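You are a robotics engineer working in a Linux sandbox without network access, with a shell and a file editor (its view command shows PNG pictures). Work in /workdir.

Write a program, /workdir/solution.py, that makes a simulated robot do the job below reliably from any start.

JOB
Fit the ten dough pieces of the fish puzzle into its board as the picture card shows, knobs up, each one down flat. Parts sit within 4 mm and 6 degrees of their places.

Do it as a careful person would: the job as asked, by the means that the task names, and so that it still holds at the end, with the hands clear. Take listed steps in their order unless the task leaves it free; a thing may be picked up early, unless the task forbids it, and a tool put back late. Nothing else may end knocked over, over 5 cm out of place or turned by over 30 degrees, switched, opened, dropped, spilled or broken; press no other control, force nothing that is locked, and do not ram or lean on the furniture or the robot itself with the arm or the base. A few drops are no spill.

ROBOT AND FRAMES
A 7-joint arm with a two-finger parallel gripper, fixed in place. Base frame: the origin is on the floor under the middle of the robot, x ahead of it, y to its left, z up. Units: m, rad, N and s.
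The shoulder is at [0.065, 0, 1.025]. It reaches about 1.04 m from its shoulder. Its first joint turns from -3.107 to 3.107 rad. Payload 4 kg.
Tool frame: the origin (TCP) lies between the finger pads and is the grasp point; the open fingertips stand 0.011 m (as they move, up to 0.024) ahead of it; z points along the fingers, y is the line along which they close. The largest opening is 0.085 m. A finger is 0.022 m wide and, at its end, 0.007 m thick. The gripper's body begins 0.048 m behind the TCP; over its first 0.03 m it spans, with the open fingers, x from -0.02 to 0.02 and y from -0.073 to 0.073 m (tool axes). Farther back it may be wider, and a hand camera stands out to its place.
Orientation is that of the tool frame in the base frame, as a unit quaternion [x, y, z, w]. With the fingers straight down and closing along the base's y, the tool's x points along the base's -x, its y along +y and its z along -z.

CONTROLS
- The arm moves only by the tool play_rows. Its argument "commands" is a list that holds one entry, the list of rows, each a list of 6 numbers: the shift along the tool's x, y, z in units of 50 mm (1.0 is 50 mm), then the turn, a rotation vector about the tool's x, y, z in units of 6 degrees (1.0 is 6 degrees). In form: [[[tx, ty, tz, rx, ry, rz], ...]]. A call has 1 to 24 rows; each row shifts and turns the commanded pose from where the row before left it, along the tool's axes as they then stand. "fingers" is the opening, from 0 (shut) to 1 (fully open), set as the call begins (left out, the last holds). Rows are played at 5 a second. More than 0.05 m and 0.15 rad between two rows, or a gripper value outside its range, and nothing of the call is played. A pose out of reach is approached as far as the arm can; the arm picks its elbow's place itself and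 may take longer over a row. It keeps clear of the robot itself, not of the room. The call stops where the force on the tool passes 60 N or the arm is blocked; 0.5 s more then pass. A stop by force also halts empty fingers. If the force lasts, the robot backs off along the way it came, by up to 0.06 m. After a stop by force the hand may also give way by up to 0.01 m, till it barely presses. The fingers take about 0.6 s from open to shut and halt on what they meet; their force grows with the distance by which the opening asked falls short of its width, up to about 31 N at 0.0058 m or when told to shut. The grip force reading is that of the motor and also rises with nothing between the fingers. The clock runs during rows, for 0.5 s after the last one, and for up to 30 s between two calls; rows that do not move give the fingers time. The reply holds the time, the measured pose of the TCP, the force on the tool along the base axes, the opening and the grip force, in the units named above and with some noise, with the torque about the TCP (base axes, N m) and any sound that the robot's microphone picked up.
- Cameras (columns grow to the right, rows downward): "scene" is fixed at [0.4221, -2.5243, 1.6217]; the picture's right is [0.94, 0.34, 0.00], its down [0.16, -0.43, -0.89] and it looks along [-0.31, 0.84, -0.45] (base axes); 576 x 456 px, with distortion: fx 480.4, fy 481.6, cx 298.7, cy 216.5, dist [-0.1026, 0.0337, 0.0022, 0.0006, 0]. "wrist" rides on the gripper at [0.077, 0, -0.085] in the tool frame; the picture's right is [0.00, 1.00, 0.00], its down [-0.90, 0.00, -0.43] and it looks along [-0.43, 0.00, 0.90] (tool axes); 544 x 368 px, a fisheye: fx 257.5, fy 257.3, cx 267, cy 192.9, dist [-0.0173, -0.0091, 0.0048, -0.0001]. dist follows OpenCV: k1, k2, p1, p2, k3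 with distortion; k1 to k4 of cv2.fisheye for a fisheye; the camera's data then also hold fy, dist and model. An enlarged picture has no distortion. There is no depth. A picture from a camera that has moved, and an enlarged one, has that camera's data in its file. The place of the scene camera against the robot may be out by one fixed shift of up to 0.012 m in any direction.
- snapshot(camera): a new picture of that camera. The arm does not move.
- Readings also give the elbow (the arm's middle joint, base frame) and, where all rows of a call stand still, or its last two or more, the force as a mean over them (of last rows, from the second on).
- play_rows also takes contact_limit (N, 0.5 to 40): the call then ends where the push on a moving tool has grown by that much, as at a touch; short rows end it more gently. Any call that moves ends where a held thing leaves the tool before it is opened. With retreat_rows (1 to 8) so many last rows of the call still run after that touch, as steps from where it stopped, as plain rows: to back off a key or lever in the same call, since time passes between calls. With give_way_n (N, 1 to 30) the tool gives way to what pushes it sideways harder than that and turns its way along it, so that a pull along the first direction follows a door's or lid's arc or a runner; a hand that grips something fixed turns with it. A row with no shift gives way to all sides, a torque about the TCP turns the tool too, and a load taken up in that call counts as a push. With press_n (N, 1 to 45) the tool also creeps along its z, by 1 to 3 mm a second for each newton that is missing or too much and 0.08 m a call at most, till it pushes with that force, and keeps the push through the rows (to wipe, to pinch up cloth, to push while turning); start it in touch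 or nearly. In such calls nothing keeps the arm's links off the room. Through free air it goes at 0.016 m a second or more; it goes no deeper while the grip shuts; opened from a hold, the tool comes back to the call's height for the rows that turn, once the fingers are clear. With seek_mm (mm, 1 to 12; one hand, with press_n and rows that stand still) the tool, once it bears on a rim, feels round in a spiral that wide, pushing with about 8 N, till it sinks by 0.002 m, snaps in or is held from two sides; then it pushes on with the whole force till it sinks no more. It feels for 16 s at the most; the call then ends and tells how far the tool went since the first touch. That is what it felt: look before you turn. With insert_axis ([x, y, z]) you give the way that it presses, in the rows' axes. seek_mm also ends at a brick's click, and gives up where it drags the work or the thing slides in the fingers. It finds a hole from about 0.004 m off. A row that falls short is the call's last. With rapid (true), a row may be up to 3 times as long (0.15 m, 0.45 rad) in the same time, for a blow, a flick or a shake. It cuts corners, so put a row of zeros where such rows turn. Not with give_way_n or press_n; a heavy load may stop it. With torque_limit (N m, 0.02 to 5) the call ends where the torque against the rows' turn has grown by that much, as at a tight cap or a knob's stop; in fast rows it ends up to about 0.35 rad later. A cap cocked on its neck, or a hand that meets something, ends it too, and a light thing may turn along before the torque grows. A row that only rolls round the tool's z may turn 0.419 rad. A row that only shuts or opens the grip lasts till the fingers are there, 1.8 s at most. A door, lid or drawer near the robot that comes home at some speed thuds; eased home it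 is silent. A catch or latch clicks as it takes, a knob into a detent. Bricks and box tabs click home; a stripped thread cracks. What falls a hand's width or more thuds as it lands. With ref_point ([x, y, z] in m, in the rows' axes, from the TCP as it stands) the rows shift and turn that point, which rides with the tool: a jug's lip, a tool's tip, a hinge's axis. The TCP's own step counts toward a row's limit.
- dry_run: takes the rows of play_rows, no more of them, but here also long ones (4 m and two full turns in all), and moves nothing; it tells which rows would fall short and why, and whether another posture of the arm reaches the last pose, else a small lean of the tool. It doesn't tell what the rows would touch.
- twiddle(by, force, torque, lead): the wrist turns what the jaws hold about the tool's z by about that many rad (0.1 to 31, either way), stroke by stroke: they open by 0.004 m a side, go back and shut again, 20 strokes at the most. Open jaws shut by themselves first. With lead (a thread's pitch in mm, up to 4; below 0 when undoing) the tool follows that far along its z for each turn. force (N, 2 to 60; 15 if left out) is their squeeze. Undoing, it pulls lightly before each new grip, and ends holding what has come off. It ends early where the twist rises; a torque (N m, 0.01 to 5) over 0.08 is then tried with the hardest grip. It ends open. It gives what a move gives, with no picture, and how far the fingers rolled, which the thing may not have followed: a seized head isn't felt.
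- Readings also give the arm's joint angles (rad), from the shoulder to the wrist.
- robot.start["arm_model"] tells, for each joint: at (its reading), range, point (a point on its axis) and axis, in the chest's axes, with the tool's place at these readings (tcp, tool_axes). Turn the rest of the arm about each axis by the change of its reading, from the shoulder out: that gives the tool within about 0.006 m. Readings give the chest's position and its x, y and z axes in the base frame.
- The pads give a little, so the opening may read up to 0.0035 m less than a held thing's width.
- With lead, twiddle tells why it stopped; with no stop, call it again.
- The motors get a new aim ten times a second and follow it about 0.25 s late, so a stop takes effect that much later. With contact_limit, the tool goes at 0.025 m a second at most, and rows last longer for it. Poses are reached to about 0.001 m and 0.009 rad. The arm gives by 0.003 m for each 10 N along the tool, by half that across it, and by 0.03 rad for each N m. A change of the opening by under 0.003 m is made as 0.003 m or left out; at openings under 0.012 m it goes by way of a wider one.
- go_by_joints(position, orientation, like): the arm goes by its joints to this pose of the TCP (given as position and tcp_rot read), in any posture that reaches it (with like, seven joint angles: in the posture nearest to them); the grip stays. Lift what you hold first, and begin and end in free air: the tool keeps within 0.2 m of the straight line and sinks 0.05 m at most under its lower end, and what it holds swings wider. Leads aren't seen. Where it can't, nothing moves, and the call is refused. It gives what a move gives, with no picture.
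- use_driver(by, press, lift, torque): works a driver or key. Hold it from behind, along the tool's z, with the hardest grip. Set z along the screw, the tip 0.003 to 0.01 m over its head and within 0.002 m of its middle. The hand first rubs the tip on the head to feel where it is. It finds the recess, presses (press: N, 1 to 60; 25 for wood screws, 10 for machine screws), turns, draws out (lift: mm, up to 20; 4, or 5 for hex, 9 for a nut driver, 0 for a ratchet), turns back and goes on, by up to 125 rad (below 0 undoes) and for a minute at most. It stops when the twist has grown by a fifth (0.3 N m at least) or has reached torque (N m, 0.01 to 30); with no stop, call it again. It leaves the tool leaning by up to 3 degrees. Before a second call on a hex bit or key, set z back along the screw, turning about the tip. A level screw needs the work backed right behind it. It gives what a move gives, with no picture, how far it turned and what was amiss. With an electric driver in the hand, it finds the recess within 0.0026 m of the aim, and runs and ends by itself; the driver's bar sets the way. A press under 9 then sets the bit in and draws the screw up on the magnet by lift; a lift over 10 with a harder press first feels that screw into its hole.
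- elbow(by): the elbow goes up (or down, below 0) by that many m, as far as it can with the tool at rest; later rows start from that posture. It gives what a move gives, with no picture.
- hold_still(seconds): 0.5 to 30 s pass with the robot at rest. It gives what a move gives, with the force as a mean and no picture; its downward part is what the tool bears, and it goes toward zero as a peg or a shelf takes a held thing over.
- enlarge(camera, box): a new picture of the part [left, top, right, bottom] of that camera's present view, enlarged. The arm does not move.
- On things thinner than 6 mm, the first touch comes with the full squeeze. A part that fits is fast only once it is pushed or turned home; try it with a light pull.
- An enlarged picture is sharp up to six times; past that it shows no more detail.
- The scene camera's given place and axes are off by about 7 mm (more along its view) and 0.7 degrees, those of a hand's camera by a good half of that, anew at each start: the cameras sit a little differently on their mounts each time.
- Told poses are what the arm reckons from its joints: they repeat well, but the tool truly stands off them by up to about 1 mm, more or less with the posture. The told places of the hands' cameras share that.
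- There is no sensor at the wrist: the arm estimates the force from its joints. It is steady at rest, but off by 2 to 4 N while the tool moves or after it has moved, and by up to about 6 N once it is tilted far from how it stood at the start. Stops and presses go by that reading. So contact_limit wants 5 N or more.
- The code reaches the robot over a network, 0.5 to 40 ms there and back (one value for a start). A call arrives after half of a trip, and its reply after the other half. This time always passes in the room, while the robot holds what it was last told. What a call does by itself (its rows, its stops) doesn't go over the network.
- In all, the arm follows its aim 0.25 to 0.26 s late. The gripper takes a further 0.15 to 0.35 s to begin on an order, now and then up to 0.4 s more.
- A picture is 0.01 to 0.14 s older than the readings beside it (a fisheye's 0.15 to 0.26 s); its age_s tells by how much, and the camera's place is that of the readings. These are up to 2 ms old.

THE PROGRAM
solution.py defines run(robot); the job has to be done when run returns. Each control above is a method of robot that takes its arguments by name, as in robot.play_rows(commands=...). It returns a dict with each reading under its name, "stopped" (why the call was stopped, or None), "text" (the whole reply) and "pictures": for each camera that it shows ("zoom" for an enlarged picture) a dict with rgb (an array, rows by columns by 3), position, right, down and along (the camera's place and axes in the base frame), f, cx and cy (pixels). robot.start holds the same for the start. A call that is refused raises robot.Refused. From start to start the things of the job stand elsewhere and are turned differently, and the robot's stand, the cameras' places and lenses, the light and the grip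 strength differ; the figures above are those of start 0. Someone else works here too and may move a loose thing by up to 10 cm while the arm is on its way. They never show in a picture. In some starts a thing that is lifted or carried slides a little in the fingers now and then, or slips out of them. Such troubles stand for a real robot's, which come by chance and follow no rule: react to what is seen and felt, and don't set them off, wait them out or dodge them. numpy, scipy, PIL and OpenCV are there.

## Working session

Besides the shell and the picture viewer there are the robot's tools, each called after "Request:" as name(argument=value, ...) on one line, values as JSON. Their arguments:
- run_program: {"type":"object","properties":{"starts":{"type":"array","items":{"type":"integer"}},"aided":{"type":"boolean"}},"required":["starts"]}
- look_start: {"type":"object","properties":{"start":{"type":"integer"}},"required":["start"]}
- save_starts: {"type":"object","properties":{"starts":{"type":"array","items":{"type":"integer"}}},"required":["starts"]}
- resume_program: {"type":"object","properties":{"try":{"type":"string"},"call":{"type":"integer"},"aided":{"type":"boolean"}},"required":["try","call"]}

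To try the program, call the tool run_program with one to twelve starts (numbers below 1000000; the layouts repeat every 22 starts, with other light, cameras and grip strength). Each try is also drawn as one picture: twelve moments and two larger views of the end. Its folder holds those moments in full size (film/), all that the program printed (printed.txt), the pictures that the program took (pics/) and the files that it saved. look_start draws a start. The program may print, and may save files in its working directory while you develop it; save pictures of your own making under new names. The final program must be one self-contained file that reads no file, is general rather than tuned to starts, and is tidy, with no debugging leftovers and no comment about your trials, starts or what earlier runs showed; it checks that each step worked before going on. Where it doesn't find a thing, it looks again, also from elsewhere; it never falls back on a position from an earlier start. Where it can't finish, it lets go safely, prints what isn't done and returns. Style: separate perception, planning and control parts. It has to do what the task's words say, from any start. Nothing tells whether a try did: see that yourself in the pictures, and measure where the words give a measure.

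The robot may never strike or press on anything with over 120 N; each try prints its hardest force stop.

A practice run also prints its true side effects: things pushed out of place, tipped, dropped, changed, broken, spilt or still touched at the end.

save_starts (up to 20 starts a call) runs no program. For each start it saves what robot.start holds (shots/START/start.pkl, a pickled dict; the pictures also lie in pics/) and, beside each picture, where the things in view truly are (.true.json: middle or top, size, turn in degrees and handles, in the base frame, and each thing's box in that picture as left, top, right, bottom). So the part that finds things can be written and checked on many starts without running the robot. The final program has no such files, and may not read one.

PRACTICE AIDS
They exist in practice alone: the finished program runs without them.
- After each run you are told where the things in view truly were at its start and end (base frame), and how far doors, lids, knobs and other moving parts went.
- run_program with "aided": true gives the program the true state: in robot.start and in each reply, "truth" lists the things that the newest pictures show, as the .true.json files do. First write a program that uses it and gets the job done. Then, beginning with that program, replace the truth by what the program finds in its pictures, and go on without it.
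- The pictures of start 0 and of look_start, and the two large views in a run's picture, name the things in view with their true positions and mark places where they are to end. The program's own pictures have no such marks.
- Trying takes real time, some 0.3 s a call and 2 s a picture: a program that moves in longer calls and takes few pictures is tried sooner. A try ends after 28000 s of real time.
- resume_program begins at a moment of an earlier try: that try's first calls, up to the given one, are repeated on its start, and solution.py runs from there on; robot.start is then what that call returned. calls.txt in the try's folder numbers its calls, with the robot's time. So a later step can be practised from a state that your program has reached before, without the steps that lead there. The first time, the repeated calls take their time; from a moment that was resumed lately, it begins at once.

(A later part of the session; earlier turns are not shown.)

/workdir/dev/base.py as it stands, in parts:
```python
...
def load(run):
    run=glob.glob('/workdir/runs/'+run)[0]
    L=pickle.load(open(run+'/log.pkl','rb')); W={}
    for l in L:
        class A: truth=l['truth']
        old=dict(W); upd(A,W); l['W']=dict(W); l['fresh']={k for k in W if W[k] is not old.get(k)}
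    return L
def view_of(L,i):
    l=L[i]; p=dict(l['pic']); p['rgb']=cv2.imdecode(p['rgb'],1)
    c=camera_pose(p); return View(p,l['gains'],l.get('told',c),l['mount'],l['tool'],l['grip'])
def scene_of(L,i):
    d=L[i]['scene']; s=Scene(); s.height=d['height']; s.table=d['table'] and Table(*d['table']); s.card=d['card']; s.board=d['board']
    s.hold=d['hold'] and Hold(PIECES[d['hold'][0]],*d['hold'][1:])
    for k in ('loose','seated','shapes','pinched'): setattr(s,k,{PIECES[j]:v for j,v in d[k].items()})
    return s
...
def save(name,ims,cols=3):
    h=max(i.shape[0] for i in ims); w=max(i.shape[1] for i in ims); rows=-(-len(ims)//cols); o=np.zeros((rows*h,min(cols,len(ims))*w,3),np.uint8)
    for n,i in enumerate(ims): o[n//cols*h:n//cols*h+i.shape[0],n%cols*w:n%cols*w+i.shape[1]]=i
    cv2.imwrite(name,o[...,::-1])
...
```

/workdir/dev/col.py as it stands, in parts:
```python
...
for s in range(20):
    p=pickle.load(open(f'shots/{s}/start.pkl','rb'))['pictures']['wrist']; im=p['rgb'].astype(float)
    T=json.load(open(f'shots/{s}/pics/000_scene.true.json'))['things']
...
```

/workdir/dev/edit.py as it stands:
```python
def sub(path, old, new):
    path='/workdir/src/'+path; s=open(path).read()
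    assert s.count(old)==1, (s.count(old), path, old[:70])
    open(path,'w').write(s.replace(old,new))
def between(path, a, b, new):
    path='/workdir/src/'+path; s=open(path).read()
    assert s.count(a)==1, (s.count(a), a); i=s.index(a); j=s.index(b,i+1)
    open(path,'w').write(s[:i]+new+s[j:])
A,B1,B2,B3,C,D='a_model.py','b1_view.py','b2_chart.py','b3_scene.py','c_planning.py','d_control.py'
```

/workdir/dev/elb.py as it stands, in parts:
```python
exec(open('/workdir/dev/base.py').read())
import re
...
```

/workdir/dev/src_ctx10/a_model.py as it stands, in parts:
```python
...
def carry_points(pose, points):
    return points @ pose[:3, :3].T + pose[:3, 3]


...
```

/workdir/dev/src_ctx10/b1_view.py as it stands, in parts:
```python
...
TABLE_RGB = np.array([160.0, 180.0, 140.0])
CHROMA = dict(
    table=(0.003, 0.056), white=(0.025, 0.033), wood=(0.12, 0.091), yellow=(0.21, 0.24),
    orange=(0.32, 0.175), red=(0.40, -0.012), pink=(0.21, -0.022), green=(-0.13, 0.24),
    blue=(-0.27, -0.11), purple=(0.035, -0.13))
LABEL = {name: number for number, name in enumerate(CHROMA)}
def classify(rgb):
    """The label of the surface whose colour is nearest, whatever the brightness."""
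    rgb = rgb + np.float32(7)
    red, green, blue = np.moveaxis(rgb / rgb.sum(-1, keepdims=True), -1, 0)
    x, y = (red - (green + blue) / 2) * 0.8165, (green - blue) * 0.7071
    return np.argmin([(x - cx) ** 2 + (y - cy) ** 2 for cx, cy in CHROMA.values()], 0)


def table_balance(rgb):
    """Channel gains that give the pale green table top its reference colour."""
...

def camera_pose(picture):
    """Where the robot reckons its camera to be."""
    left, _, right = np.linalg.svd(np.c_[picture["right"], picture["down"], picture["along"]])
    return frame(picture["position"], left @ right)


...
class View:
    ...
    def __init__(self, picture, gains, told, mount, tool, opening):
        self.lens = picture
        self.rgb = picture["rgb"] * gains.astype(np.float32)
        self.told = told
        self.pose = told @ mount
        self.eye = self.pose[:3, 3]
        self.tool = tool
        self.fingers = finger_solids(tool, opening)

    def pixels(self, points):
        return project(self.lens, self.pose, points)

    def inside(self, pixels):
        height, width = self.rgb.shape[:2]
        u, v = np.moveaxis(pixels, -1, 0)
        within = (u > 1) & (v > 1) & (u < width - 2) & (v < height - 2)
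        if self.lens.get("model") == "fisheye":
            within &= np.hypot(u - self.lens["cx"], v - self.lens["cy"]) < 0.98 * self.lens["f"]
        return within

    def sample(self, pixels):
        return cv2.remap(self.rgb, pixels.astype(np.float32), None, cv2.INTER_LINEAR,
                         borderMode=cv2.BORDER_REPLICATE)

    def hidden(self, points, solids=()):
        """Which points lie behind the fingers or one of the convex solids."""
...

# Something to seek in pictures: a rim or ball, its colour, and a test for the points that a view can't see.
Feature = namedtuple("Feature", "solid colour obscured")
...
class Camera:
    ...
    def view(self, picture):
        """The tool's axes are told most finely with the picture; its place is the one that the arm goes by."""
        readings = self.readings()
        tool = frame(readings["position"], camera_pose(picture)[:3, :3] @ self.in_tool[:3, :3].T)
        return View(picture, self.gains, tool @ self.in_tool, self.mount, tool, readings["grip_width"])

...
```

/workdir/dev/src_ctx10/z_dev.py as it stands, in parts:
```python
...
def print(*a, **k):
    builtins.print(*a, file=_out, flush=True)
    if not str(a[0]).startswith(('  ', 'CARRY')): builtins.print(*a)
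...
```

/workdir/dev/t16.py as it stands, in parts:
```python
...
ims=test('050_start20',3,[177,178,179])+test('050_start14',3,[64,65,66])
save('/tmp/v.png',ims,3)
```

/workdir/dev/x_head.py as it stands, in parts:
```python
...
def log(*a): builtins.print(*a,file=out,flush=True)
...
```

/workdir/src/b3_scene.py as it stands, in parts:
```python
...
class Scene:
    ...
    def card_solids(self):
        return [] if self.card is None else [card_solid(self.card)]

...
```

Request:
save_starts(starts=[1060,1061,1062,1063,1064,1065,1066,1067,1068,1069,1070,1071,1072,1073,1074,1075,1076,1077,1078,1079])

```text
shots/1060: start.pkl, pics/000_scene.true.json, pics/000_wrist.true.json
shots/1061: start.pkl, pics/000_scene.true.json, pics/000_wrist.true.json
shots/1062: start.pkl, pics/000_scene.true.json, pics/000_wrist.true.json
shots/1063: start.pkl, pics/000_scene.true.json, pics/000_wrist.true.json
shots/1064: start.pkl, pics/000_scene.true.json, pics/000_wrist.true.json
shots/1065: start.pkl, pics/000_scene.true.json, pics/000_wrist.true.json
shots/1066: start.pkl, pics/000_scene.true.json, pics/000_wrist.true.json
shots/1067: start.pkl, pics/000_scene.true.json, pics/000_wrist.true.json
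shots/1068: start.pkl, pics/000_scene.true.json, pics/000_wrist.true.json
shots/1069: start.pkl, pics/000_scene.true.json, pics/000_wrist.true.json
shots/1070: start.pkl, pics/000_scene.true.json, pics/000_wrist.true.json
shots/1071: start.pkl, pics/000_scene.true.json, pics/000_wrist.true.json
shots/1072: start.pkl, pics/000_scene.true.json, pics/000_wrist.true.json
shots/1073: start.pkl, pics/000_scene.true.json, pics/000_wrist.true.json
shots/1074: start.pkl, pics/000_scene.true.json, pics/000_wrist.true.json
shots/1075: start.pkl, pics/000_scene.true.json, pics/000_wrist.true.json
shots/1076: start.pkl, pics/000_scene.true.json, pics/000_wrist.true.json
shots/1077: start.pkl, pics/000_scene.true.json, pics/000_wrist.true.json
shots/1078: start.pkl, pics/000_scene.true.json, pics/000_wrist.true.json
shots/1079: start.pkl, pics/000_scene.true.json, pics/000_wrist.true.json
```

Request:
save_starts(starts=[1080,1081,1082,1083,1084,1085,1086,1087,1088,1089,1090,1091,1092,1093,1094,1095,1096,1097,1098,1099])

```text
shots/1080: start.pkl, pics/000_scene.true.json, pics/000_wrist.true.json
shots/1081: start.pkl, pics/000_scene.true.json, pics/000_wrist.true.json
shots/1082: start.pkl, pics/000_scene.true.json, pics/000_wrist.true.json
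shots/1083: start.pkl, pics/000_scene.true.json, pics/000_wrist.true.json
shots/1084: start.pkl, pics/000_scene.true.json, pics/000_wrist.true.json
shots/1085: start.pkl, pics/000_scene.true.json, pics/000_wrist.true.json
shots/1086: start.pkl, pics/000_scene.true.json, pics/000_wrist.true.json
shots/1087: start.pkl, pics/000_scene.true.json, pics/000_wrist.true.json
shots/1088: start.pkl, pics/000_scene.true.json, pics/000_wrist.true.json
shots/1089: start.pkl, pics/000_scene.true.json, pics/000_wrist.true.json
shots/1090: start.pkl, pics/000_scene.true.json, pics/000_wrist.true.json
shots/1091: start.pkl, pics/000_scene.true.json, pics/000_wrist.true.json
shots/1092: start.pkl, pics/000_scene.true.json, pics/000_wrist.true.json
shots/1093: start.pkl, pics/000_scene.true.json, pics/000_wrist.true.json
shots/1094: start.pkl, pics/000_scene.true.json, pics/000_wrist.true.json
shots/1095: start.pkl, pics/000_scene.true.json, pics/000_wrist.true.json
shots/1096: start.pkl, pics/000_scene.true.json, pics/000_wrist.true.json
shots/1097: start.pkl, pics/000_scene.true.json, pics/000_wrist.true.json
shots/1098: start.pkl, pics/000_scene.true.json, pics/000_wrist.true.json
shots/1099: start.pkl, pics/000_scene.true.json, pics/000_wrist.true.json
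```

Request:
save_starts(starts=[1100,1101,1102,1103,1104,1105,1106,1107,1108,1109,1110,1111,1112,1113,1114,1115,1116,1117,1118,1119])

```text
shots/1100: start.pkl, pics/000_scene.true.json, pics/000_wrist.true.json
shots/1101: start.pkl, pics/000_scene.true.json, pics/000_wrist.true.json
shots/1102: start.pkl, pics/000_scene.true.json, pics/000_wrist.true.json
shots/1103: start.pkl, pics/000_scene.true.json, pics/000_wrist.true.json
shots/1104: start.pkl, pics/000_scene.true.json, pics/000_wrist.true.json
shots/1105: start.pkl, pics/000_scene.true.json, pics/000_wrist.true.json
shots/1106: start.pkl, pics/000_scene.true.json, pics/000_wrist.true.json
shots/1107: start.pkl, pics/000_scene.true.json, pics/000_wrist.true.json
shots/1108: start.pkl, pics/000_scene.true.json, pics/000_wrist.true.json
shots/1109: start.pkl, pics/000_scene.true.json, pics/000_wrist.true.json
shots/1110: start.pkl, pics/000_scene.true.json, pics/000_wrist.true.json
shots/1111: start.pkl, pics/000_scene.true.json, pics/000_wrist.true.json
shots/1112: start.pkl, pics/000_scene.true.json, pics/000_wrist.true.json
shots/1113: start.pkl, pics/000_scene.true.json, pics/000_wrist.true.json
shots/1114: start.pkl, pics/000_scene.true.json, pics/000_wrist.true.json
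shots/1115: start.pkl, pics/000_scene.true.json, pics/000_wrist.true.json
shots/1116: start.pkl, pics/000_scene.true.json, pics/000_wrist.true.json
shots/1117: start.pkl, pics/000_scene.true.json, pics/000_wrist.true.json
shots/1118: start.pkl, pics/000_scene.true.json, pics/000_wrist.true.json
shots/1119: start.pkl, pics/000_scene.true.json, pics/000_wrist.true.json
```

```bash
cd /workdir; cat > /tmp/a.py <<'E'
exec(open('/workdir/dev/base.py').read())
import os
rows=[]
for s in list(range(22))+list(range(1000,1120)):
    st=pickle.load(open(f'shots/{s}/start.pkl','rb')); p=st['pictures']['wrist']; rgb=p['rgb']
    g=table_balance(rgb)
    rows.append((round(float((rgb.max(2)>=253).mean()),3),s,(TABLE_RGB/g).round().tolist(),rgb))
from PIL import Image
r73=np.array(Image.open('runs/073_start73/pics/000_wrist.png').convert('RGB'))
rows.append((round(float((r73.max(2)>=253).mean()),3),73,(TABLE_RGB/table_balance(r73)).round().tolist(),r73))
rows.sort(key=lambda r:-r[0])
for r in rows[:14]: print(r[:3])
print(np.sort([r[2][1] for r in rows]).astype(int))
dark=sorted(rows,key=lambda r:r[2][1])
ims=[]
for r in rows[:9]+dark[:3]:
    im=cv2.resize(r[3],None,fx=.7,fy=.7,interpolation=cv2.INTER_AREA); cv2.putText(im,str(r[1]),(5,20),0,.7,(255,0,255),2); ims.append(im)
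save('/tmp/v.png',ims,3)
E
python /tmp/a.py
```

```text
(0.556, 73, [247.0, 248.0, 185.0])
(0.19, 1104, [168.0, 193.0, 162.0])
(0.073, 1006, [222.0, 226.0, 170.0])
(0.048, 1081, [197.0, 213.0, 170.0])
(0.044, 1116, [174.0, 177.0, 136.0])
(0.043, 1013, [193.0, 205.0, 162.0])
(0.03, 1039, [190.0, 205.0, 167.0])
(0.027, 1101, [196.0, 199.0, 150.0])
(0.026, 14, [178.0, 183.0, 138.0])
(0.024, 1083, [176.0, 192.0, 165.0])
(0.017, 1077, [189.0, 201.0, 160.0])
(0.012, 1048, [164.0, 175.0, 137.0])
(0.01, 1023, [194.0, 208.0, 172.0])
(0.009, 1005, [179.0, 197.0, 160.0])
[ 78  96 118 123 127 128 134 134 135 136 136 137 137 137 137 141 141 142 142 143 143 144 144 144 145 145 145 145 145 146 147 148 148 149 150 150 150 150 150 151 151 153 153 153 153 153 153
 155 155 155 156 156 156 157 158 158 159 160 160 160 160 160 162 163 164 164 164 164 164 164 164 164 165 165 165 165 167 168 168 168 169 170 170 170 170 171 171 171 172 172 172 172 172 173
 174 175 175 176 176 177 177 177 178 178 178 178 179 179 179 179 180 182 183 183 184 184 184 185 187 187 189 189 190 192 193 193 194 196 197 198 198 199 201 201 201 205 205 207 208 208 213
 226 248]
```

View /tmp/v.png

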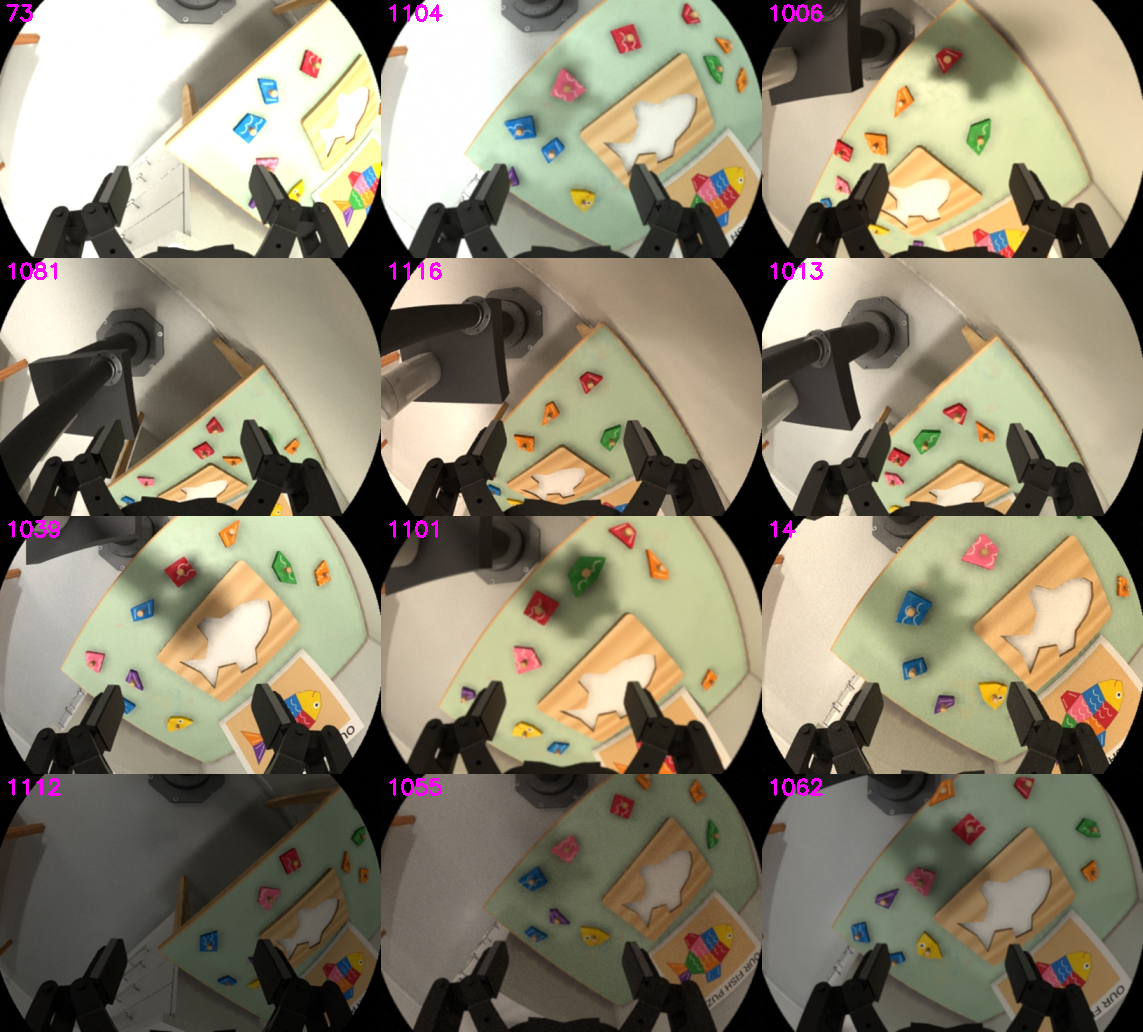

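Request:
run_program(starts=[1112,1055,1006])

```text
start 1112: the program ran to its end; ended at 587 s after 538 calls; force stops 0; side effects: none; picture: runs/080_start1112/film.png
truly, at the start (base frame, m): puzzle board middle [0.627, 0.392, 0.738], turned -44.0 degrees; puzzle piece middle [0.864, 0.272, 0.747], turned -149.0 degrees; puzzle piece middle [0.444, 0.261, 0.747], turned 114.0 degrees; puzzle piece middle [0.676, 0.067, 0.747], turned 102.0 degrees; puzzle piece middle [0.446, 0.607, 0.747], turned 106.0 degrees; puzzle piece middle [0.542, 0.208, 0.747], turned -107.0 degrees; puzzle piece middle [0.321, 0.541, 0.747], turned 40.0 degrees; puzzle piece middle [0.759, 0.224, 0.747], turned -174.0 degrees; puzzle piece middle [0.417, 0.487, 0.747], turned -102.0 degrees; puzzle piece middle [0.836, 0.143, 0.747], turned 67.0 degrees; puzzle piece middle [0.217, 0.514, 0.747], turned 94.0 degrees
truly, at the end (base frame, m): puzzle board middle [0.627, 0.392, 0.738], turned -44.0 degrees; puzzle piece middle [0.561, 0.458, 0.755], turned -44.0 degrees; puzzle piece middle [0.617, 0.444, 0.755], turned -44.0 degrees; puzzle piece middle [0.578, 0.404, 0.755], turned -44.0 degrees; puzzle piece middle [0.651, 0.407, 0.755], turned -44.0 degrees; puzzle piece middle [0.614, 0.37, 0.755], turned -43.0 degrees; puzzle piece middle [0.664, 0.359, 0.755], turned -45.0 degrees; puzzle piece middle [0.716, 0.341, 0.755], turned -44.0 degrees; puzzle piece middle [0.676, 0.304, 0.755], turned -44.0 degrees; puzzle piece middle [0.687, 0.434, 0.755], turned -45.0 degrees; puzzle piece middle [0.586, 0.337, 0.755], turned -44.0 degrees; picture card middle [0.811, 0.584, 0.858], turned -31.0 degrees
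truly, parts that move: mini oven door turns from 0 (shut) to 88 (open) degrees: -0 at the start, -0 to -0 on the way, -0 at the end; top drawer slides from 0 (shut) to 475 (open) mm: 0 at the start, 0 to 0 on the way, 0 at the end
The green rear: it has slid in the fingers.
All ten pieces are down flat in their places.
calls 538 pics 101 real 259 attempts [1, 1, 1, 1, 1, 2, 1, 1, 2, 1]
worst offset [2.24 0.63]

start 1055: the program ran to its end; ended at 528 s after 502 calls; force stops 0; side effects: none; picture: runs/080_start1055/film.png
truly, at the start (base frame, m): puzzle board middle [0.494, 0.369, 0.738], turned -36.0 degrees; puzzle piece middle [0.662, 0.177, 0.747], turned 160.0 degrees; puzzle piece middle [0.302, 0.231, 0.747], turned 64.0 degrees; puzzle piece middle [0.492, 0.018, 0.747], turned -141.0 degrees; puzzle piece middle [0.209, 0.462, 0.747], turned 50.0 degrees; puzzle piece middle [0.416, 0.104, 0.747], turned 43.0 degrees; puzzle piece middle [0.325, 0.535, 0.747], turned 94.0 degrees; puzzle piece middle [0.597, 0.081, 0.747], turned 6.0 degrees; puzzle piece middle [0.212, 0.294, 0.747], turned -127.0 degrees; puzzle piece middle [0.655, 0.012, 0.747], turned -115.0 degrees; puzzle piece middle [0.116, 0.348, 0.747], turned 3.0 degrees
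truly, at the end (base frame, m): puzzle board middle [0.494, 0.369, 0.738], turned -36.0 degrees; puzzle piece middle [0.419, 0.426, 0.755], turned -36.0 degrees; puzzle piece middle [0.478, 0.418, 0.755], turned -36.0 degrees; puzzle piece middle [0.445, 0.374, 0.755], turned -36.0 degrees; puzzle piece middle [0.517, 0.388, 0.755], turned -36.0 degrees; puzzle piece middle [0.486, 0.346, 0.755], turned -35.0 degrees; puzzle piece middle [0.535, 0.341, 0.755], turned -36.0 degrees; puzzle piece middle [0.589, 0.332, 0.755], turned -36.0 degrees; puzzle piece middle [0.556, 0.29, 0.755], turned -36.0 degrees; puzzle piece middle [0.548, 0.419, 0.755], turned -37.0 degrees; puzzle piece middle [0.46, 0.31, 0.755], turned -35.0 degrees; picture card middle [0.687, 0.546, 0.858], turned -42.0 degrees
truly, parts that move: mini oven door turns from 0 (shut) to 88 (open) degrees: -0 at the start, -0 to -0 on the way, -0 at the end; top drawer slides from 0 (shut) to 475 (open) mm: 0 at the start, 0 to 0 on the way, 0 at the end; second drawer slides from 0 (shut) to 475 (open) mm: 0 at the start, 0 to 0 on the way, 0 at the end
The blue top fin: the grip is too weak.
All ten pieces are down flat in their places.
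calls 502 pics 101 real 236 attempts [1, 1, 1, 1, 1, 1, 1, 1, 2, 1]
worst offset [1.46 0.93]

start 1006: the program ran to its end; ended at 715 s after 683 calls; force stops 0; side effects: none; picture: runs/080_start1006/film.png
truly, at the start (base frame, m): puzzle board middle [0.477, 0.336, 0.738], turned -45.0 degrees; puzzle piece middle [0.658, 0.16, 0.747], turned 162.0 degrees; puzzle piece middle [0.314, 0.149, 0.747], turned 138.0 degrees; puzzle piece middle [0.562, 0.081, 0.747], turned -21.0 degrees; puzzle piece middle [0.292, 0.258, 0.747], turned 93.0 degrees; puzzle piece middle [0.441, 0.099, 0.747], turned 69.0 degrees; puzzle piece middle [0.272, 0.493, 0.747], turned -102.0 degrees; puzzle piece middle [0.738, 0.305, 0.747], turned -90.0 degrees; puzzle piece middle [0.192, 0.327, 0.747], turned 31.0 degrees; puzzle piece middle [0.542, -0.022, 0.747], turned -60.0 degrees; puzzle piece middle [0.105, 0.428, 0.747], turned -54.0 degrees
truly, at the end (base frame, m): puzzle board middle [0.477, 0.336, 0.738], turned -45.0 degrees; puzzle piece middle [0.412, 0.403, 0.755], turned -46.0 degrees; puzzle piece middle [0.467, 0.387, 0.755], turned -44.0 degrees; puzzle piece middle [0.429, 0.349, 0.755], turned -46.0 degrees; puzzle piece middle [0.502, 0.351, 0.755], turned -43.0 degrees; puzzle piece middle [0.464, 0.314, 0.755], turned -46.0 degrees; puzzle piece middle [0.514, 0.302, 0.755], turned -45.0 degrees; puzzle piece middle [0.566, 0.284, 0.755], turned -45.0 degrees; puzzle piece middle [0.525, 0.249, 0.755], turned -45.0 degrees; puzzle piece middle [0.538, 0.378, 0.755], turned -44.0 degrees; puzzle piece middle [0.434, 0.283, 0.755], turned -45.0 degrees; picture card middle [0.618, 0.568, 0.858], turned -47.0 degrees
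The green rear: a move was cut short (stopped in row 6: the held thing left the tool; the commanded pose is now the measured one).
The yellow head: the grip is too weak.
The pink lower middle: it has slid in the fingers.
The red upper front: it has slid in the fingers.
The red upper front: the grip is too weak.
All ten pieces are down flat in their places.
calls 682 pics 126 real 314 attempts [2, 3, 1, 1, 2, 3, 1, 1, 1, 1]
worst offset [0.95 1.35]
```

```bash
cd /workdir; sed -n 1,120p src/a_model.py; grep -n "classify\|table_balance\|\.gains\|CHROMA\|TABLE_RGB" src/*.py | cut -c1-150; cat src/z_dev.py | head -40
```

```text
"""Fit the ten knobbed dough pieces of the fish puzzle into its board.

The file has four parts: the model of the puzzle and the hand, perception
(wrist camera only), planning, and control.  Units are m, rad and N.
"""
from collections import namedtuple
from contextlib import suppress
from heapq import heappop, heappush
from itertools import product

import cv2
import numpy as np
from scipy.ndimage import gaussian_filter1d
from scipy.optimize import least_squares
from scipy.spatial.transform import Rotation

# ======================================================================
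# Model
# ======================================================================

MM = 0.001
DEG = np.pi / 180
UP = np.array([0.0, 0.0, 1.0])

# Corners of the cutting pattern in the board's frame (mm, head toward -x).
NODES = dict(
    nose=(-126, -2), h1=(-108, 28), h2=(-72, 50), m1=(-62, 0), h3=(-72, -48), h4=(-108, -27),
    t1=(-22, 60), c1=(-14, 8), b1=(-22, -58), t2=(36, 50), c2=(26, -4), b2=(36, -46),
    t3=(74, 22), b3=(74, -20), c3=(74, 2), tm=(112, -2), tt=(126, 58), tb=(120, -64),
    f1=(2, 94), f2=(48, 80), g1=(2, -90), g2=(26, -88))
FISH = "h4 h3 b1 g1 g2 b2 b3 tb tm tt t3 t2 f2 f1 t1 h2 h1 nose"
# The picture on the card: name, colour and corners of each piece.
PATTERN = (
    ("head", "yellow", "nose h4 h3 m1 h2 h1"),
    ("upper front", "red", "m1 c1 t1 h2"),
    ("lower front", "blue", "h3 b1 c1 m1"),
    ("upper middle", "orange", "c1 c2 t2 t1"),
    ("lower middle", "pink", "b1 b2 c2 c1"),
    ("rear", "green", "b2 b3 t3 t2 c2"),
    ("upper tail", "purple", "c3 tm tt t3"),
    ("lower tail", "orange", "b3 tb tm c3"),
    ("top fin", "blue", "t1 t2 f2 f1"),
    ("belly fin", "red", "b1 g1 g2 b2"))

TABLE_HEIGHT = 0.73          # nominal; measured during the camera calibration
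BOARD_HALF = (0.150, 0.115)
BOARD_TOP = 16.7 * MM
RECESS_FLOOR = 7.8 * MM
PIECE_TOP = 12.5 * MM
KNOB_MIDDLE = 28 * MM
KNOB_TOP = 34 * MM
KNOB_RADIUS = 7 * MM
GRIP_SQUASH = 0.14           # by this share the dough gets narrower between the fingers
CARD_HALF_WIDTH, CARD_HEIGHT, CARD_LEAN = 0.17, 0.26, 26 * DEG

FINGERTIP = 24 * MM          # ahead of the TCP when nearly shut
FINGER_HALF_WIDTH = 11 * MM
# Spheres (x, y, z, radius) in the tool frame that enclose the hand and the wrist.
HAND = np.array([
    (0, 0.045, -0.06, 0.026), (0, -0.045, -0.06, 0.026), (0, 0, -0.10, 0.047),
    (0, 0, -0.16, 0.047), (0, 0, -0.22, 0.047), (0, 0, -0.31, 0.065), (0.08, 0, -0.10, 0.03),
    (0.045, 0.02, -0.16, 0.035), (0.045, -0.02, -0.16, 0.035), (-0.035, 0, -0.12, 0.03)])


class Setback(Exception):
    """A step did not work; the job recovers and tries again."""


class Refusal(Setback):
    """The robot would not make a move."""


class Shortfall(Setback):
    """The arm stopped short of its aim."""


def wrap(angle):
    return (angle + np.pi) % (2 * np.pi) - np.pi


def unit(vectors):
    return vectors / (np.linalg.norm(vectors, axis=-1, keepdims=True) + 1e-12)


def frame(position=(0, 0, 0), axes=np.eye(3)):
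    """A pose as a 4 x 4 matrix."""
    pose = np.eye(4)
    pose[:3, :3], pose[:3, 3] = axes, position
    return pose


def turn(vector):
    return Rotation.from_rotvec(vector).as_matrix()


def flat(x, y, z, yaw):
    """The pose of a thing that lies level."""
    return frame((x, y, z), turn(yaw * UP))


def carry_points(pose, points):
    return points @ pose[:3, :3].T + pose[:3, 3]


def nudged(pose, step):
    """The pose shifted by step[:3] and turned about its own origin by step[3:6], in base axes."""
    return frame(pose[:3, 3] + step[:3], turn(step[3:6]) @ pose[:3, :3])


def difference(pose, other):
    """The step that takes `other` to `pose`."""
    return np.r_[pose[:3, 3] - other[:3, 3],
                 Rotation.from_matrix(pose[:3, :3] @ other[:3, :3].T).as_rotvec()]


def yaw_of(pose):
    return np.arctan2(pose[1, 0] - pose[0, 1], pose[0, 0] + pose[1, 1])


def lean_of(pose):
src/b1_view.py:6:# Each surface's place in the chroma plane, once the table is balanced to TABLE_RGB.
src/b1_view.py:7:TABLE_RGB = np.array([160.0, 180.0, 140.0])
src/b1_view.py:8:CHROMA = dict(
src/b1_view.py:12:LABEL = {name: number for number, name in enumerate(CHROMA)}
src/b1_view.py:15:def classify(rgb):
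src/b1_view.py:20:    return np.argmin([(x - cx) ** 2 + (y - cy) ** 2 for cx, cy in CHROMA.values()], 0)
src/b1_view.py:23:def table_balance(rgb):
src/b1_view.py:31:    return TABLE_RGB / np.median(pixels[pale & (abs(greenness - typical) < 0.012)], 0)
src/b1_view.py:148:    own = classify(rgb) == LABEL[colour]
src/b1_view.py:276:        self.gains = table_balance(self.first["rgb"])
src/b1_view.py:283:        return View(picture, self.gains, tool @ self.in_tool, self.mount, tool, readings["grip_width"])
src/b1_view.py:288:            self.gains = table_balance(picture["rgb"])
src/b2_chart.py:16:            self.labels[fresh] = classify(cv2.GaussianBlur(view.sample(pixels), (0, 0), 0.7))[fresh]
src/b3_scene.py:207:        return np.mean([(classify(view.sample(view.pixels(points)[None])[0]) != LABEL["wood"])
src/z_dev.py:20:                _LOG.append(dict(n=s.n, pic=pic, truth=r.get('truth'), grip=s.last['grip_width'], gf=s.last['grip_force'], tool=s.job.


import pickle, builtins, time, traceback
K = np.array([1e3, 1e3, 1e3, 57.3, 57.3, 57.3])
np.set_printoptions(precision=3, suppress=True, linewidth=200, legacy='1.25')
def show(s): return f"{np.round(s.fit.params*np.r_[K,100],2)} {s.fit.support:.2f} {s.fit.length}+{s.fit.extra}"
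_LOG = []
_out = open('out.txt', 'w')
def print(*a, **k):
    builtins.print(*a, file=_out, flush=True)
    if not str(a[0]).startswith(('  ', 'CARRY')): builtins.print(*a)
class Proxy:
    def __init__(s, robot): s.r = robot; s.start = robot.start; s.Refused = robot.Refused; s.n = 0; s.last = robot.start
    def __getattr__(s, name):
        def call(**kw):
            r = getattr(s.r, name)(**kw); s.n += 1
            if name in ('snapshot', 'enlarge'):
                sc = s.job.scene; ix = PIECES.index
                pic = dict(r['pictures']['wrist' if name == 'snapshot' else 'zoom']); pic['rgb'] = cv2.imencode('.png', pic['rgb'])[1]
                _LOG.append(dict(n=s.n, pic=pic, truth=r.get('truth'), grip=s.last['grip_width'], gf=s.last['grip_force'], tool=s.job.camera.view(r['pictures']['wrist' if name == 'snapshot' else 'zoom']).tool, told=s.job.camera.view(r['pictures']['wrist' if name == 'snapshot' else 'zoom']).told, gains=s.job.camera.gains, mount=s.job.camera.mount,
                    tag=[f.name for f in traceback.extract_stack() if f.name not in ('call', 'close', 'wide', 'look', 'look_down')][-1],
                    scene=dict(height=sc.height, table=sc.table and tuple(sc.table), card=sc.card, board=sc.board, hold=sc.hold and (ix(sc.hold.piece), *sc.hold[1:]),
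                               **{k: {ix(p): v for p, v in getattr(sc, k).items()} for k in ('loose', 'seated', 'shapes', 'pinched')})))
                print('  pic', len(_LOG) - 1, _LOG[-1]['tag'], 'call', s.n, 't', s.last['t'])
            else: s.last = r
            return r
        return call
def run(robot):
    p = Proxy(robot); p.job = Job(p); t = time.time()
    try: p.job.run()
    finally:
        pickle.dump(_LOG, open('log.pkl', 'wb')); sc = p.job.scene
        builtins.print('calls', p.n, 'pics', len(_LOG), 'real %.0f' % (time.time() - t), 'attempts', list(p.job.attempts.values()))
        if sc.seated: builtins.print('worst offset', np.round(np.max([q.offset(v) for q, v in sc.seated.items()], 0) * [1e3, 57.3], 2))
```

```bash
cd /workdir; cat > /tmp/a.py <<'E'
exec(open('/workdir/dev/base.py').read())
# colours of the surfaces relative to the table in the same picture
acc={k:[] for k in CHROMA}
for run in ('073_start66','073_start69','073_start70','073_start77','072_start57','072_start59','072_start60','071_start47','080_start1055'):
    L=load(run)
    for i in range(0,8):
        v=view_of(L,i); rgb=cv2.blur(v.rgb,(3,3)); lab=classify(rgb)
        S=scene_of(L,min(20,len(L)-1))
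        g=np.arange(-.4,.4,.002); x,y=np.meshgrid(g,g)
        P=carry_points(S.table.pose,np.stack([x,y*.7,0*x+.01],-1).reshape(-1,3)); px=v.pixels(P); ok=v.inside(px); ok[ok]=~v.hidden(P[ok],S.card_solids())
        m=np.zeros(lab.shape,np.uint8); q=np.int32(px[ok]); m[q[:,1],q[:,0]]=1; m=cv2.dilate(m,np.ones((5,5)))>0
        t=np.float32(cv2.erode(np.uint8((lab==0)&m&(rgb[...,1]>90)),np.ones((5,5))))
        if t.sum()<1000: continue
        light=cv2.GaussianBlur(t*rgb[...,1],(0,0),25)/np.maximum(cv2.GaussianBlur(t,(0,0),25),1e-4)/180
        okl=cv2.GaussianBlur(t,(0,0),25)>0.05
        for k,n in LABEL.items():
            mm=(cv2.erode(np.uint8(lab==n),np.ones((5,5)))>0)&m&okl&(rgb.sum(-1)>120)
            if mm.sum()>30: acc[k].append(np.median(rgb[mm]/light[mm][:,None],0))
for k,a in acc.items():
    a=np.array(a); c=np.median(a,0); r,g,b=(c+7)/(c+7).sum()
    print(k,c.round(),a.std(0).round(),len(a),np.round([(r-(g+b)/2)*.8165,(g-b)*.7071],3).tolist(),CHROMA[k])
L=load('073_start73'); p=cv2.imdecode(L[3]['pic']['rgb'],1)
for n,(x,y) in dict(yellow=(350,55),orange=(95,100),orange2=(101,258),pink=(385,160),red=(68,158),red2=(263,268),green=(87,218),blue=(400,228),purple=(417,104),wood=(150,110),wood2=(310,120),wood3=(200,215),wood4=(270,205),floor=(220,140),table=(70,120),table2=(350,150),table3=(450,200),table4=(275,240),table5=(170,270)).items(): print(n,p[y-1:y+2,x-1:x+2].mean((0,1)).round(),end='; ')
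E
python /tmp/a.py
```

```text
table [161. 181. 139.] [1. 1. 1.] 72 [0.0010000000474974513, 0.05900000035762787] (0.003, 0.056)
white [212. 208. 179.] [36. 36. 32.] 37 [0.02500000037252903, 0.032999999821186066] (0.025, 0.033)
wood [216. 172. 108.] [11.  7.  5.] 72 [0.11900000274181366, 0.08699999749660492] (0.12, 0.091)
yellow [213. 177.  22.] [4. 3. 4.] 18 [0.2150000035762787, 0.2529999911785126] (0.21, 0.24)
orange [205. 115.  30.] [6. 5. 5.] 16 [0.2919999957084656, 0.16099999845027924] (0.32, 0.175)
red [173.  39.  46.] [23.  6.  7.] 9 [0.382999986410141, -0.017000000923871994] (0.4, -0.012)
pink [212.  97. 114.] [31. 16. 20.] 15 [0.19499999284744263, -0.026000000536441803] (0.21, -0.022)
green [ 58. 130.  54.] [4. 3. 4.] 15 [-0.1080000028014183, 0.2029999941587448] (-0.13, 0.24)
blue [ 39. 107. 156.] [6. 6. 8.] 18 [-0.23399999737739563, -0.1080000028014183] (-0.27, -0.11)
purple [107.  73. 119.] [7. 7. 6.] 18 [0.02800000086426735, -0.10199999809265137] (0.035, -0.13)
yellow [255. 254.  27.]; orange [234. 167.  90.]; orange2 [205. 140.  70.]; pink [253. 223. 237.]; red [252. 113. 114.]; red2 [204.  88.  85.]; green [105. 219. 101.]; blue [152. 211. 241.]; purple [142.  90. 166.]; wood [255. 255. 184.]; wood2 [254. 254. 199.]; wood3 [255. 255. 191.]; wood4 [240. 192. 123.]; floor [254. 254. 254.]; table [255. 255. 231.]; table2 [255. 255. 255.]; table3 [255. 255. 231.]; table4 [170. 188. 145.]; table5 [255. 255. 250.]; 
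```

```bash
cd /workdir; cat > /tmp/a.py <<'E'
exec(open('/workdir/dev/base.py').read())
sums=dict(table=480,white=620,wood=496,yellow=412,orange=350,red=258,pink=423,green=242,blue=302,purple=299)
for k,(x,y) in CHROMA.items():
    d=np.array([1/3+.8165*x,1/3-.4082*x+.7071*y,1/3-.4082*x-.7071*y]); print(k,tuple(int(v) for v in np.round((sums[k]+21)*d-7)),end=', ')
E
python /tmp/a.py; echo; grep -n "def overviews" -A22 src/c_planning.py; grep -n "def calibration_stances" -A14 src/c_planning.py; grep -n "BOARD_RIM" -B1 -A2 src/a_model.py
```

```text
table (161, 179, 140), white (220, 215, 185), wood (216, 173, 107), yellow (212, 174, 27), orange (214, 114, 22), red (177, 38, 43), pink (217, 96, 110), green (53, 139, 50), blue (29, 111, 161), purple (109, 66, 125), 
259:    def overviews(self, centre):
260-        """Stances from which the whole table is seen, the most useful ones first."""
261-        places = ((0, 0.52, 0.37, 0, 23), (-20, 0.5, 0.27, 0, 23), (0, 0.45, 0.32, 0, 0), (15, 0.5, 0.27, 0, 23),
262-                  (0, 0.42, 0.22, 90, 10), (0, 0.42, 0.22, -90, 10), (0, 0.65, 0.36, 0, 35))
263-        return [self.eased(self.facing(self.around(self.azimuth(centre) + aside * DEG, radius, TABLE_HEIGHT + rise),
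264-                                       turned * DEG, tilt * DEG))
265-                for aside, radius, rise, turned, tilt in places]
266-
267-    def calibration_stances(self):
268-        """Stances over the board that differ in turn, tilt and height."""
269-        ways = ((0, 24, 0.16), (-90, 0, 0.14), (-90, 24, 0.2), (0, 0, 0.12), (90, 0, 0.2), (90, 24, 0.14))
270-        for turned, tilt, rise in ways:
271-            yield self.eased(self.facing(self.scene.board[:3, 3] + rise * UP, turned * DEG, tilt * DEG))
272-
273-    def lookout(self, point, distance, like, slant=0.0, aside=0.0):
274-        """A stance whose camera sees a point past the fingers, at a slant from above.
275-
276-        If it can be, it is turned by `aside`, either way, from another stance.
277-        """
278-        sight = self.eye + distance * np.array([-np.sin(12 * DEG), 0, np.cos(12 * DEG)])
279-        wanted = 12 * DEG + slant
280-        trials = [Stance(point, self.unwound(point, like.yaw + by), tilt).bringing(sight, point)
281-                  for by in np.arange(0, 360, 20) * DEG for tilt in wanted + np.array([0, -10, 10, 20, 35]) * DEG]
267:    def calibration_stances(self):
268-        """Stances over the board that differ in turn, tilt and height."""
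269-        ways = ((0, 24, 0.16), (-90, 0, 0.14), (-90, 24, 0.2), (0, 0, 0.12), (90, 0, 0.2), (90, 24, 0.14))
270-        for turned, tilt, rise in ways:
271-            yield self.eased(self.facing(self.scene.board[:3, 3] + rise * UP, turned * DEG, tilt * DEG))
272-
273-    def lookout(self, point, distance, like, slant=0.0, aside=0.0):
274-        """A stance whose camera sees a point past the fingers, at a slant from above.
275-
276-        If it can be, it is turned by `aside`, either way, from another stance.
277-        """
278-        sight = self.eye + distance * np.array([-np.sin(12 * DEG), 0, np.cos(12 * DEG)])
279-        wanted = 12 * DEG + slant
280-        trials = [Stance(point, self.unwound(point, like.yaw + by), tilt).bringing(sight, point)
281-                  for by in np.arange(0, 360, 20) * DEG for tilt in wanted + np.array([0, -10, 10, 20, 35]) * DEG]
262-RECESS = grown(pattern_outline(FISH), 0.7 * MM)
263:BOARD_RIM = Rim(*map(np.concatenate, zip(
264-    rim_of(RECESS, (0, 16.2), (-0.7, 7.9), 4, 2, side=-1),
265-    rim_of(rectangle(BOARD_HALF), (-0.15, 16.7), (0, 0), 20, 4))))
```

```bash
cd /workdir; cat > /tmp/e.py <<'E'
exec(open('/workdir/dev/edit.py').read())
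s=open(B1).read()
a=s.index("# Each surface's place in the chroma plane"); b=s.index("def camera_pose")
s=s[:a]+'''# The colour of each surface in the same light, to which all pictures are balanced.
SURFACES = dict(
    table=(160, 180, 140), white=(220, 215, 185), wood=(216, 173, 107), yellow=(212, 174, 27), orange=(214, 114, 22),
    red=(177, 38, 43), pink=(217, 96, 110), green=(53, 139, 50), blue=(29, 111, 161), purple=(109, 66, 125))
LABEL = {name: number for number, name in enumerate(SURFACES)}
BURNT = 247    # above it, a channel of a picture may truly be any brighter


def chroma(rgb):
    rgb = rgb + np.float32(7)
    return rgb / rgb.sum(-1, keepdims=True)


def classify(rgb, ceiling):
    """The label of the surface whose colour is nearest, whatever the brightness.

    Channels over the `ceiling` are filled in for each surface, by the light that the other
    channels ask for; the farther that is from the usual light, the less the surface counts.
    """
    surfaces = np.float32(list(SURFACES.values()))
    shades = chroma(surfaces)
    labels = (chroma(rgb) @ shades.T - (shades ** 2).sum(1) / 2).argmax(-1)
    glaring = (rgb > ceiling).any(-1)
    rgb = rgb[glaring][:, None]
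    sound = rgb <= ceiling
    light = ((rgb * sound).sum(-1) + 1) / ((surfaces * sound).sum(-1) + 1)
    filled = np.where(sound, rgb, np.maximum(rgb, light[..., None] * surfaces))
    labels[glaring] = (((chroma(filled) - shades) ** 2).sum(-1) + (0.1 * np.log(light)) ** 2).argmin(-1)
    return labels


def table_balance(rgb):
    """Channel gains that give the pale green table top its reference colour; in glare, its blue tells the light."""
    pixels = cv2.blur(rgb, (5, 5)).reshape(-1, 3)[::3].astype(float)
    glaring = pixels[(pixels[:, 1] > BURNT) & (pixels[:, 2] < BURNT)]
    pixels = pixels[(pixels.sum(1) > 200) & (pixels.max(1) < BURNT)]
    red, green, blue = (pixels / pixels.sum(1, keepdims=True)).T
    greenness = green - (red + blue) / 2
    pale = (abs(red - blue) < 0.16) & (greenness < 0.12)
    table = pixels[pale & (abs(greenness - np.percentile(greenness[pale], 94)) < 0.012)]
    colour = np.median(table, 0)
    return SURFACES["table"] / colour * colour[2] / np.median(np.r_[table, glaring][:, 2])


'''+s[b:]
open(B1,'w').write(s)
sub(B1,'''        self.rgb = picture["rgb"] * gains.astype(np.float32)
''','''        self.rgb, self.ceiling = picture["rgb"] * np.float32(gains), BURNT * np.float32(gains)
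''')
sub(B1,'own = classify(rgb) == LABEL[colour]','own = classify(rgb, view.ceiling) == LABEL[colour]')
sub(B2,'classify(cv2.GaussianBlur(view.sample(pixels), (0, 0), 0.7))[fresh]','classify(cv2.GaussianBlur(view.sample(pixels), (0, 0), 0.7)[fresh], view.ceiling)')
sub(B3,'classify(view.sample(view.pixels(points)[None])[0])','classify(view.sample(view.pixels(points)[None])[0], view.ceiling)')
E
python /tmp/e.py; cat >> dev/base.py <<'E'
PAL=np.array([(160,180,140),(255,255,255),(200,150,90),(255,255,0),(255,120,0),(255,0,0),(255,130,180),(0,160,0),(0,80,255),(130,0,200)],np.uint8)
def labels(v): return PAL[classify(cv2.blur(v.rgb,(3,3)),v.ceiling)]
TABLE_RGB=np.array(SURFACES['table'],float)
E
cat > /tmp/a.py <<'E'
exec(open('/workdir/dev/base.py').read())
from PIL import Image
L=load('073_start73')
r73=np.array(Image.open('runs/073_start73/pics/000_wrist.png').convert('RGB'))
g=table_balance(r73); print(TABLE_RGB/g)
ims=[PAL[classify(cv2.blur(r73*np.float32(g),(3,3)),BURNT*g)]]
g=table_balance(cv2.imdecode(L[0]['pic']['rgb'],1))
for i in range(7): print((TABLE_RGB/table_balance(cv2.imdecode(L[i]['pic']['rgb'],1))).round())
for i in (0,1,3,4,6):
    L[i]['gains']=g; ims.append(labels(view_of(L,i)))
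save('/tmp/v.png',ims,2)
E
python /tmp/a.py
```

```text
Traceback (most recent call last):
  File "/tmp/e.py", line 2, in <module>
    s=open(B1).read()
      ~~~~^^^^
FileNotFoundError: [Errno 2] No such file or directory: 'b1_view.py'
Traceback (most recent call last):
  File "/tmp/a.py", line 1, in <module>
    exec(open('/workdir/dev/base.py').read())
    ~~~~^^^^^^^^^^^^^^^^^^^^^^^^^^^^^^^^^^^^^
  File "<string>", line 68, in <module>
NameError: name 'SURFACES' is not defined
```

View /tmp/v.png

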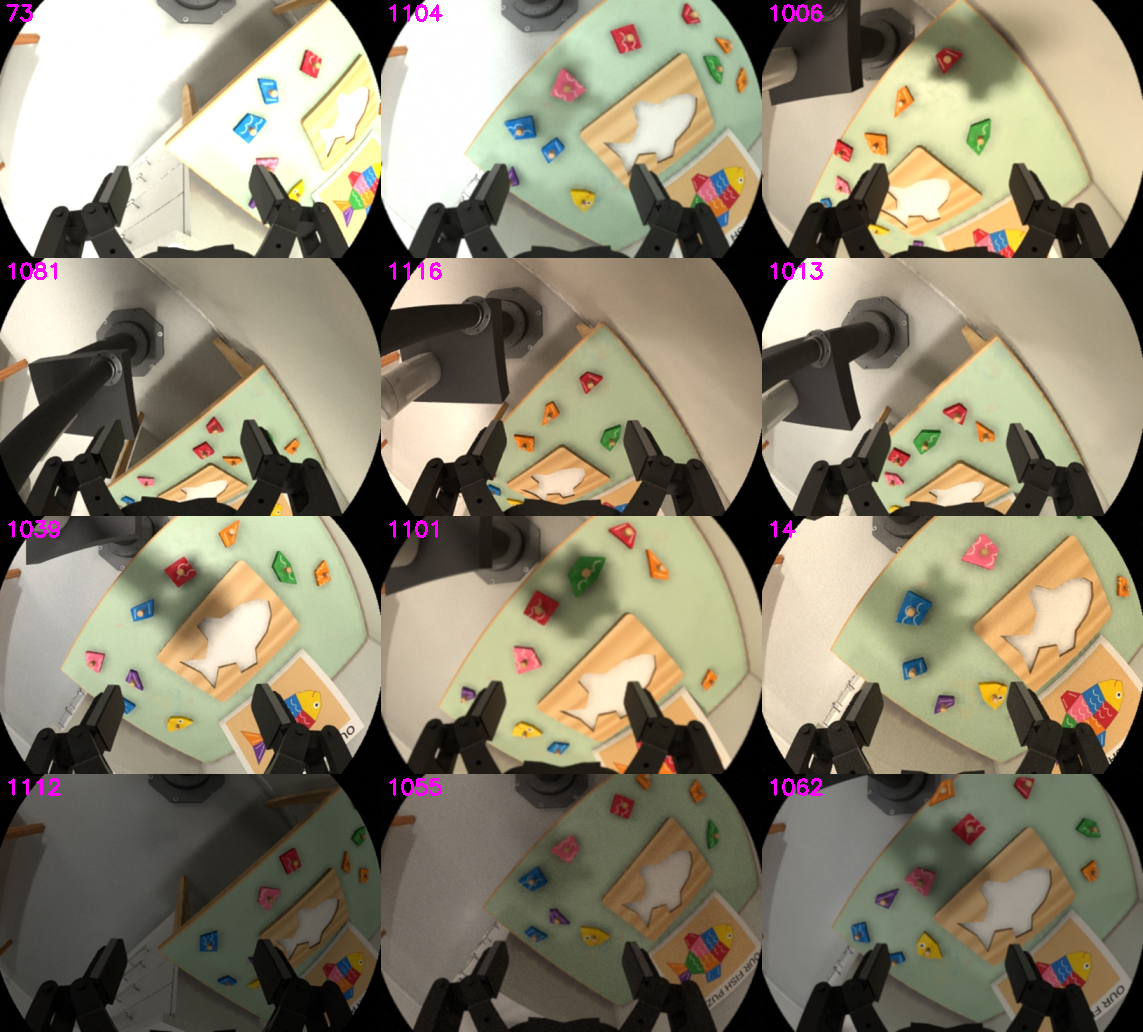

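```bash
cd /workdir; sed -i "s#open(B1)#open('/workdir/src/'+B1)#; s#open(B1,'w')#open('/workdir/src/'+B1,'w')#" /tmp/e.py; python /tmp/e.py && python /tmp/a.py
```

```text
[293.66 290.96 226.  ]
[251. 274. 216.]
[246. 271. 217.]
[235. 258. 207.]
[263. 292. 223.]
[255. 278. 218.]
[251. 276. 215.]
[264. 288. 225.]
```

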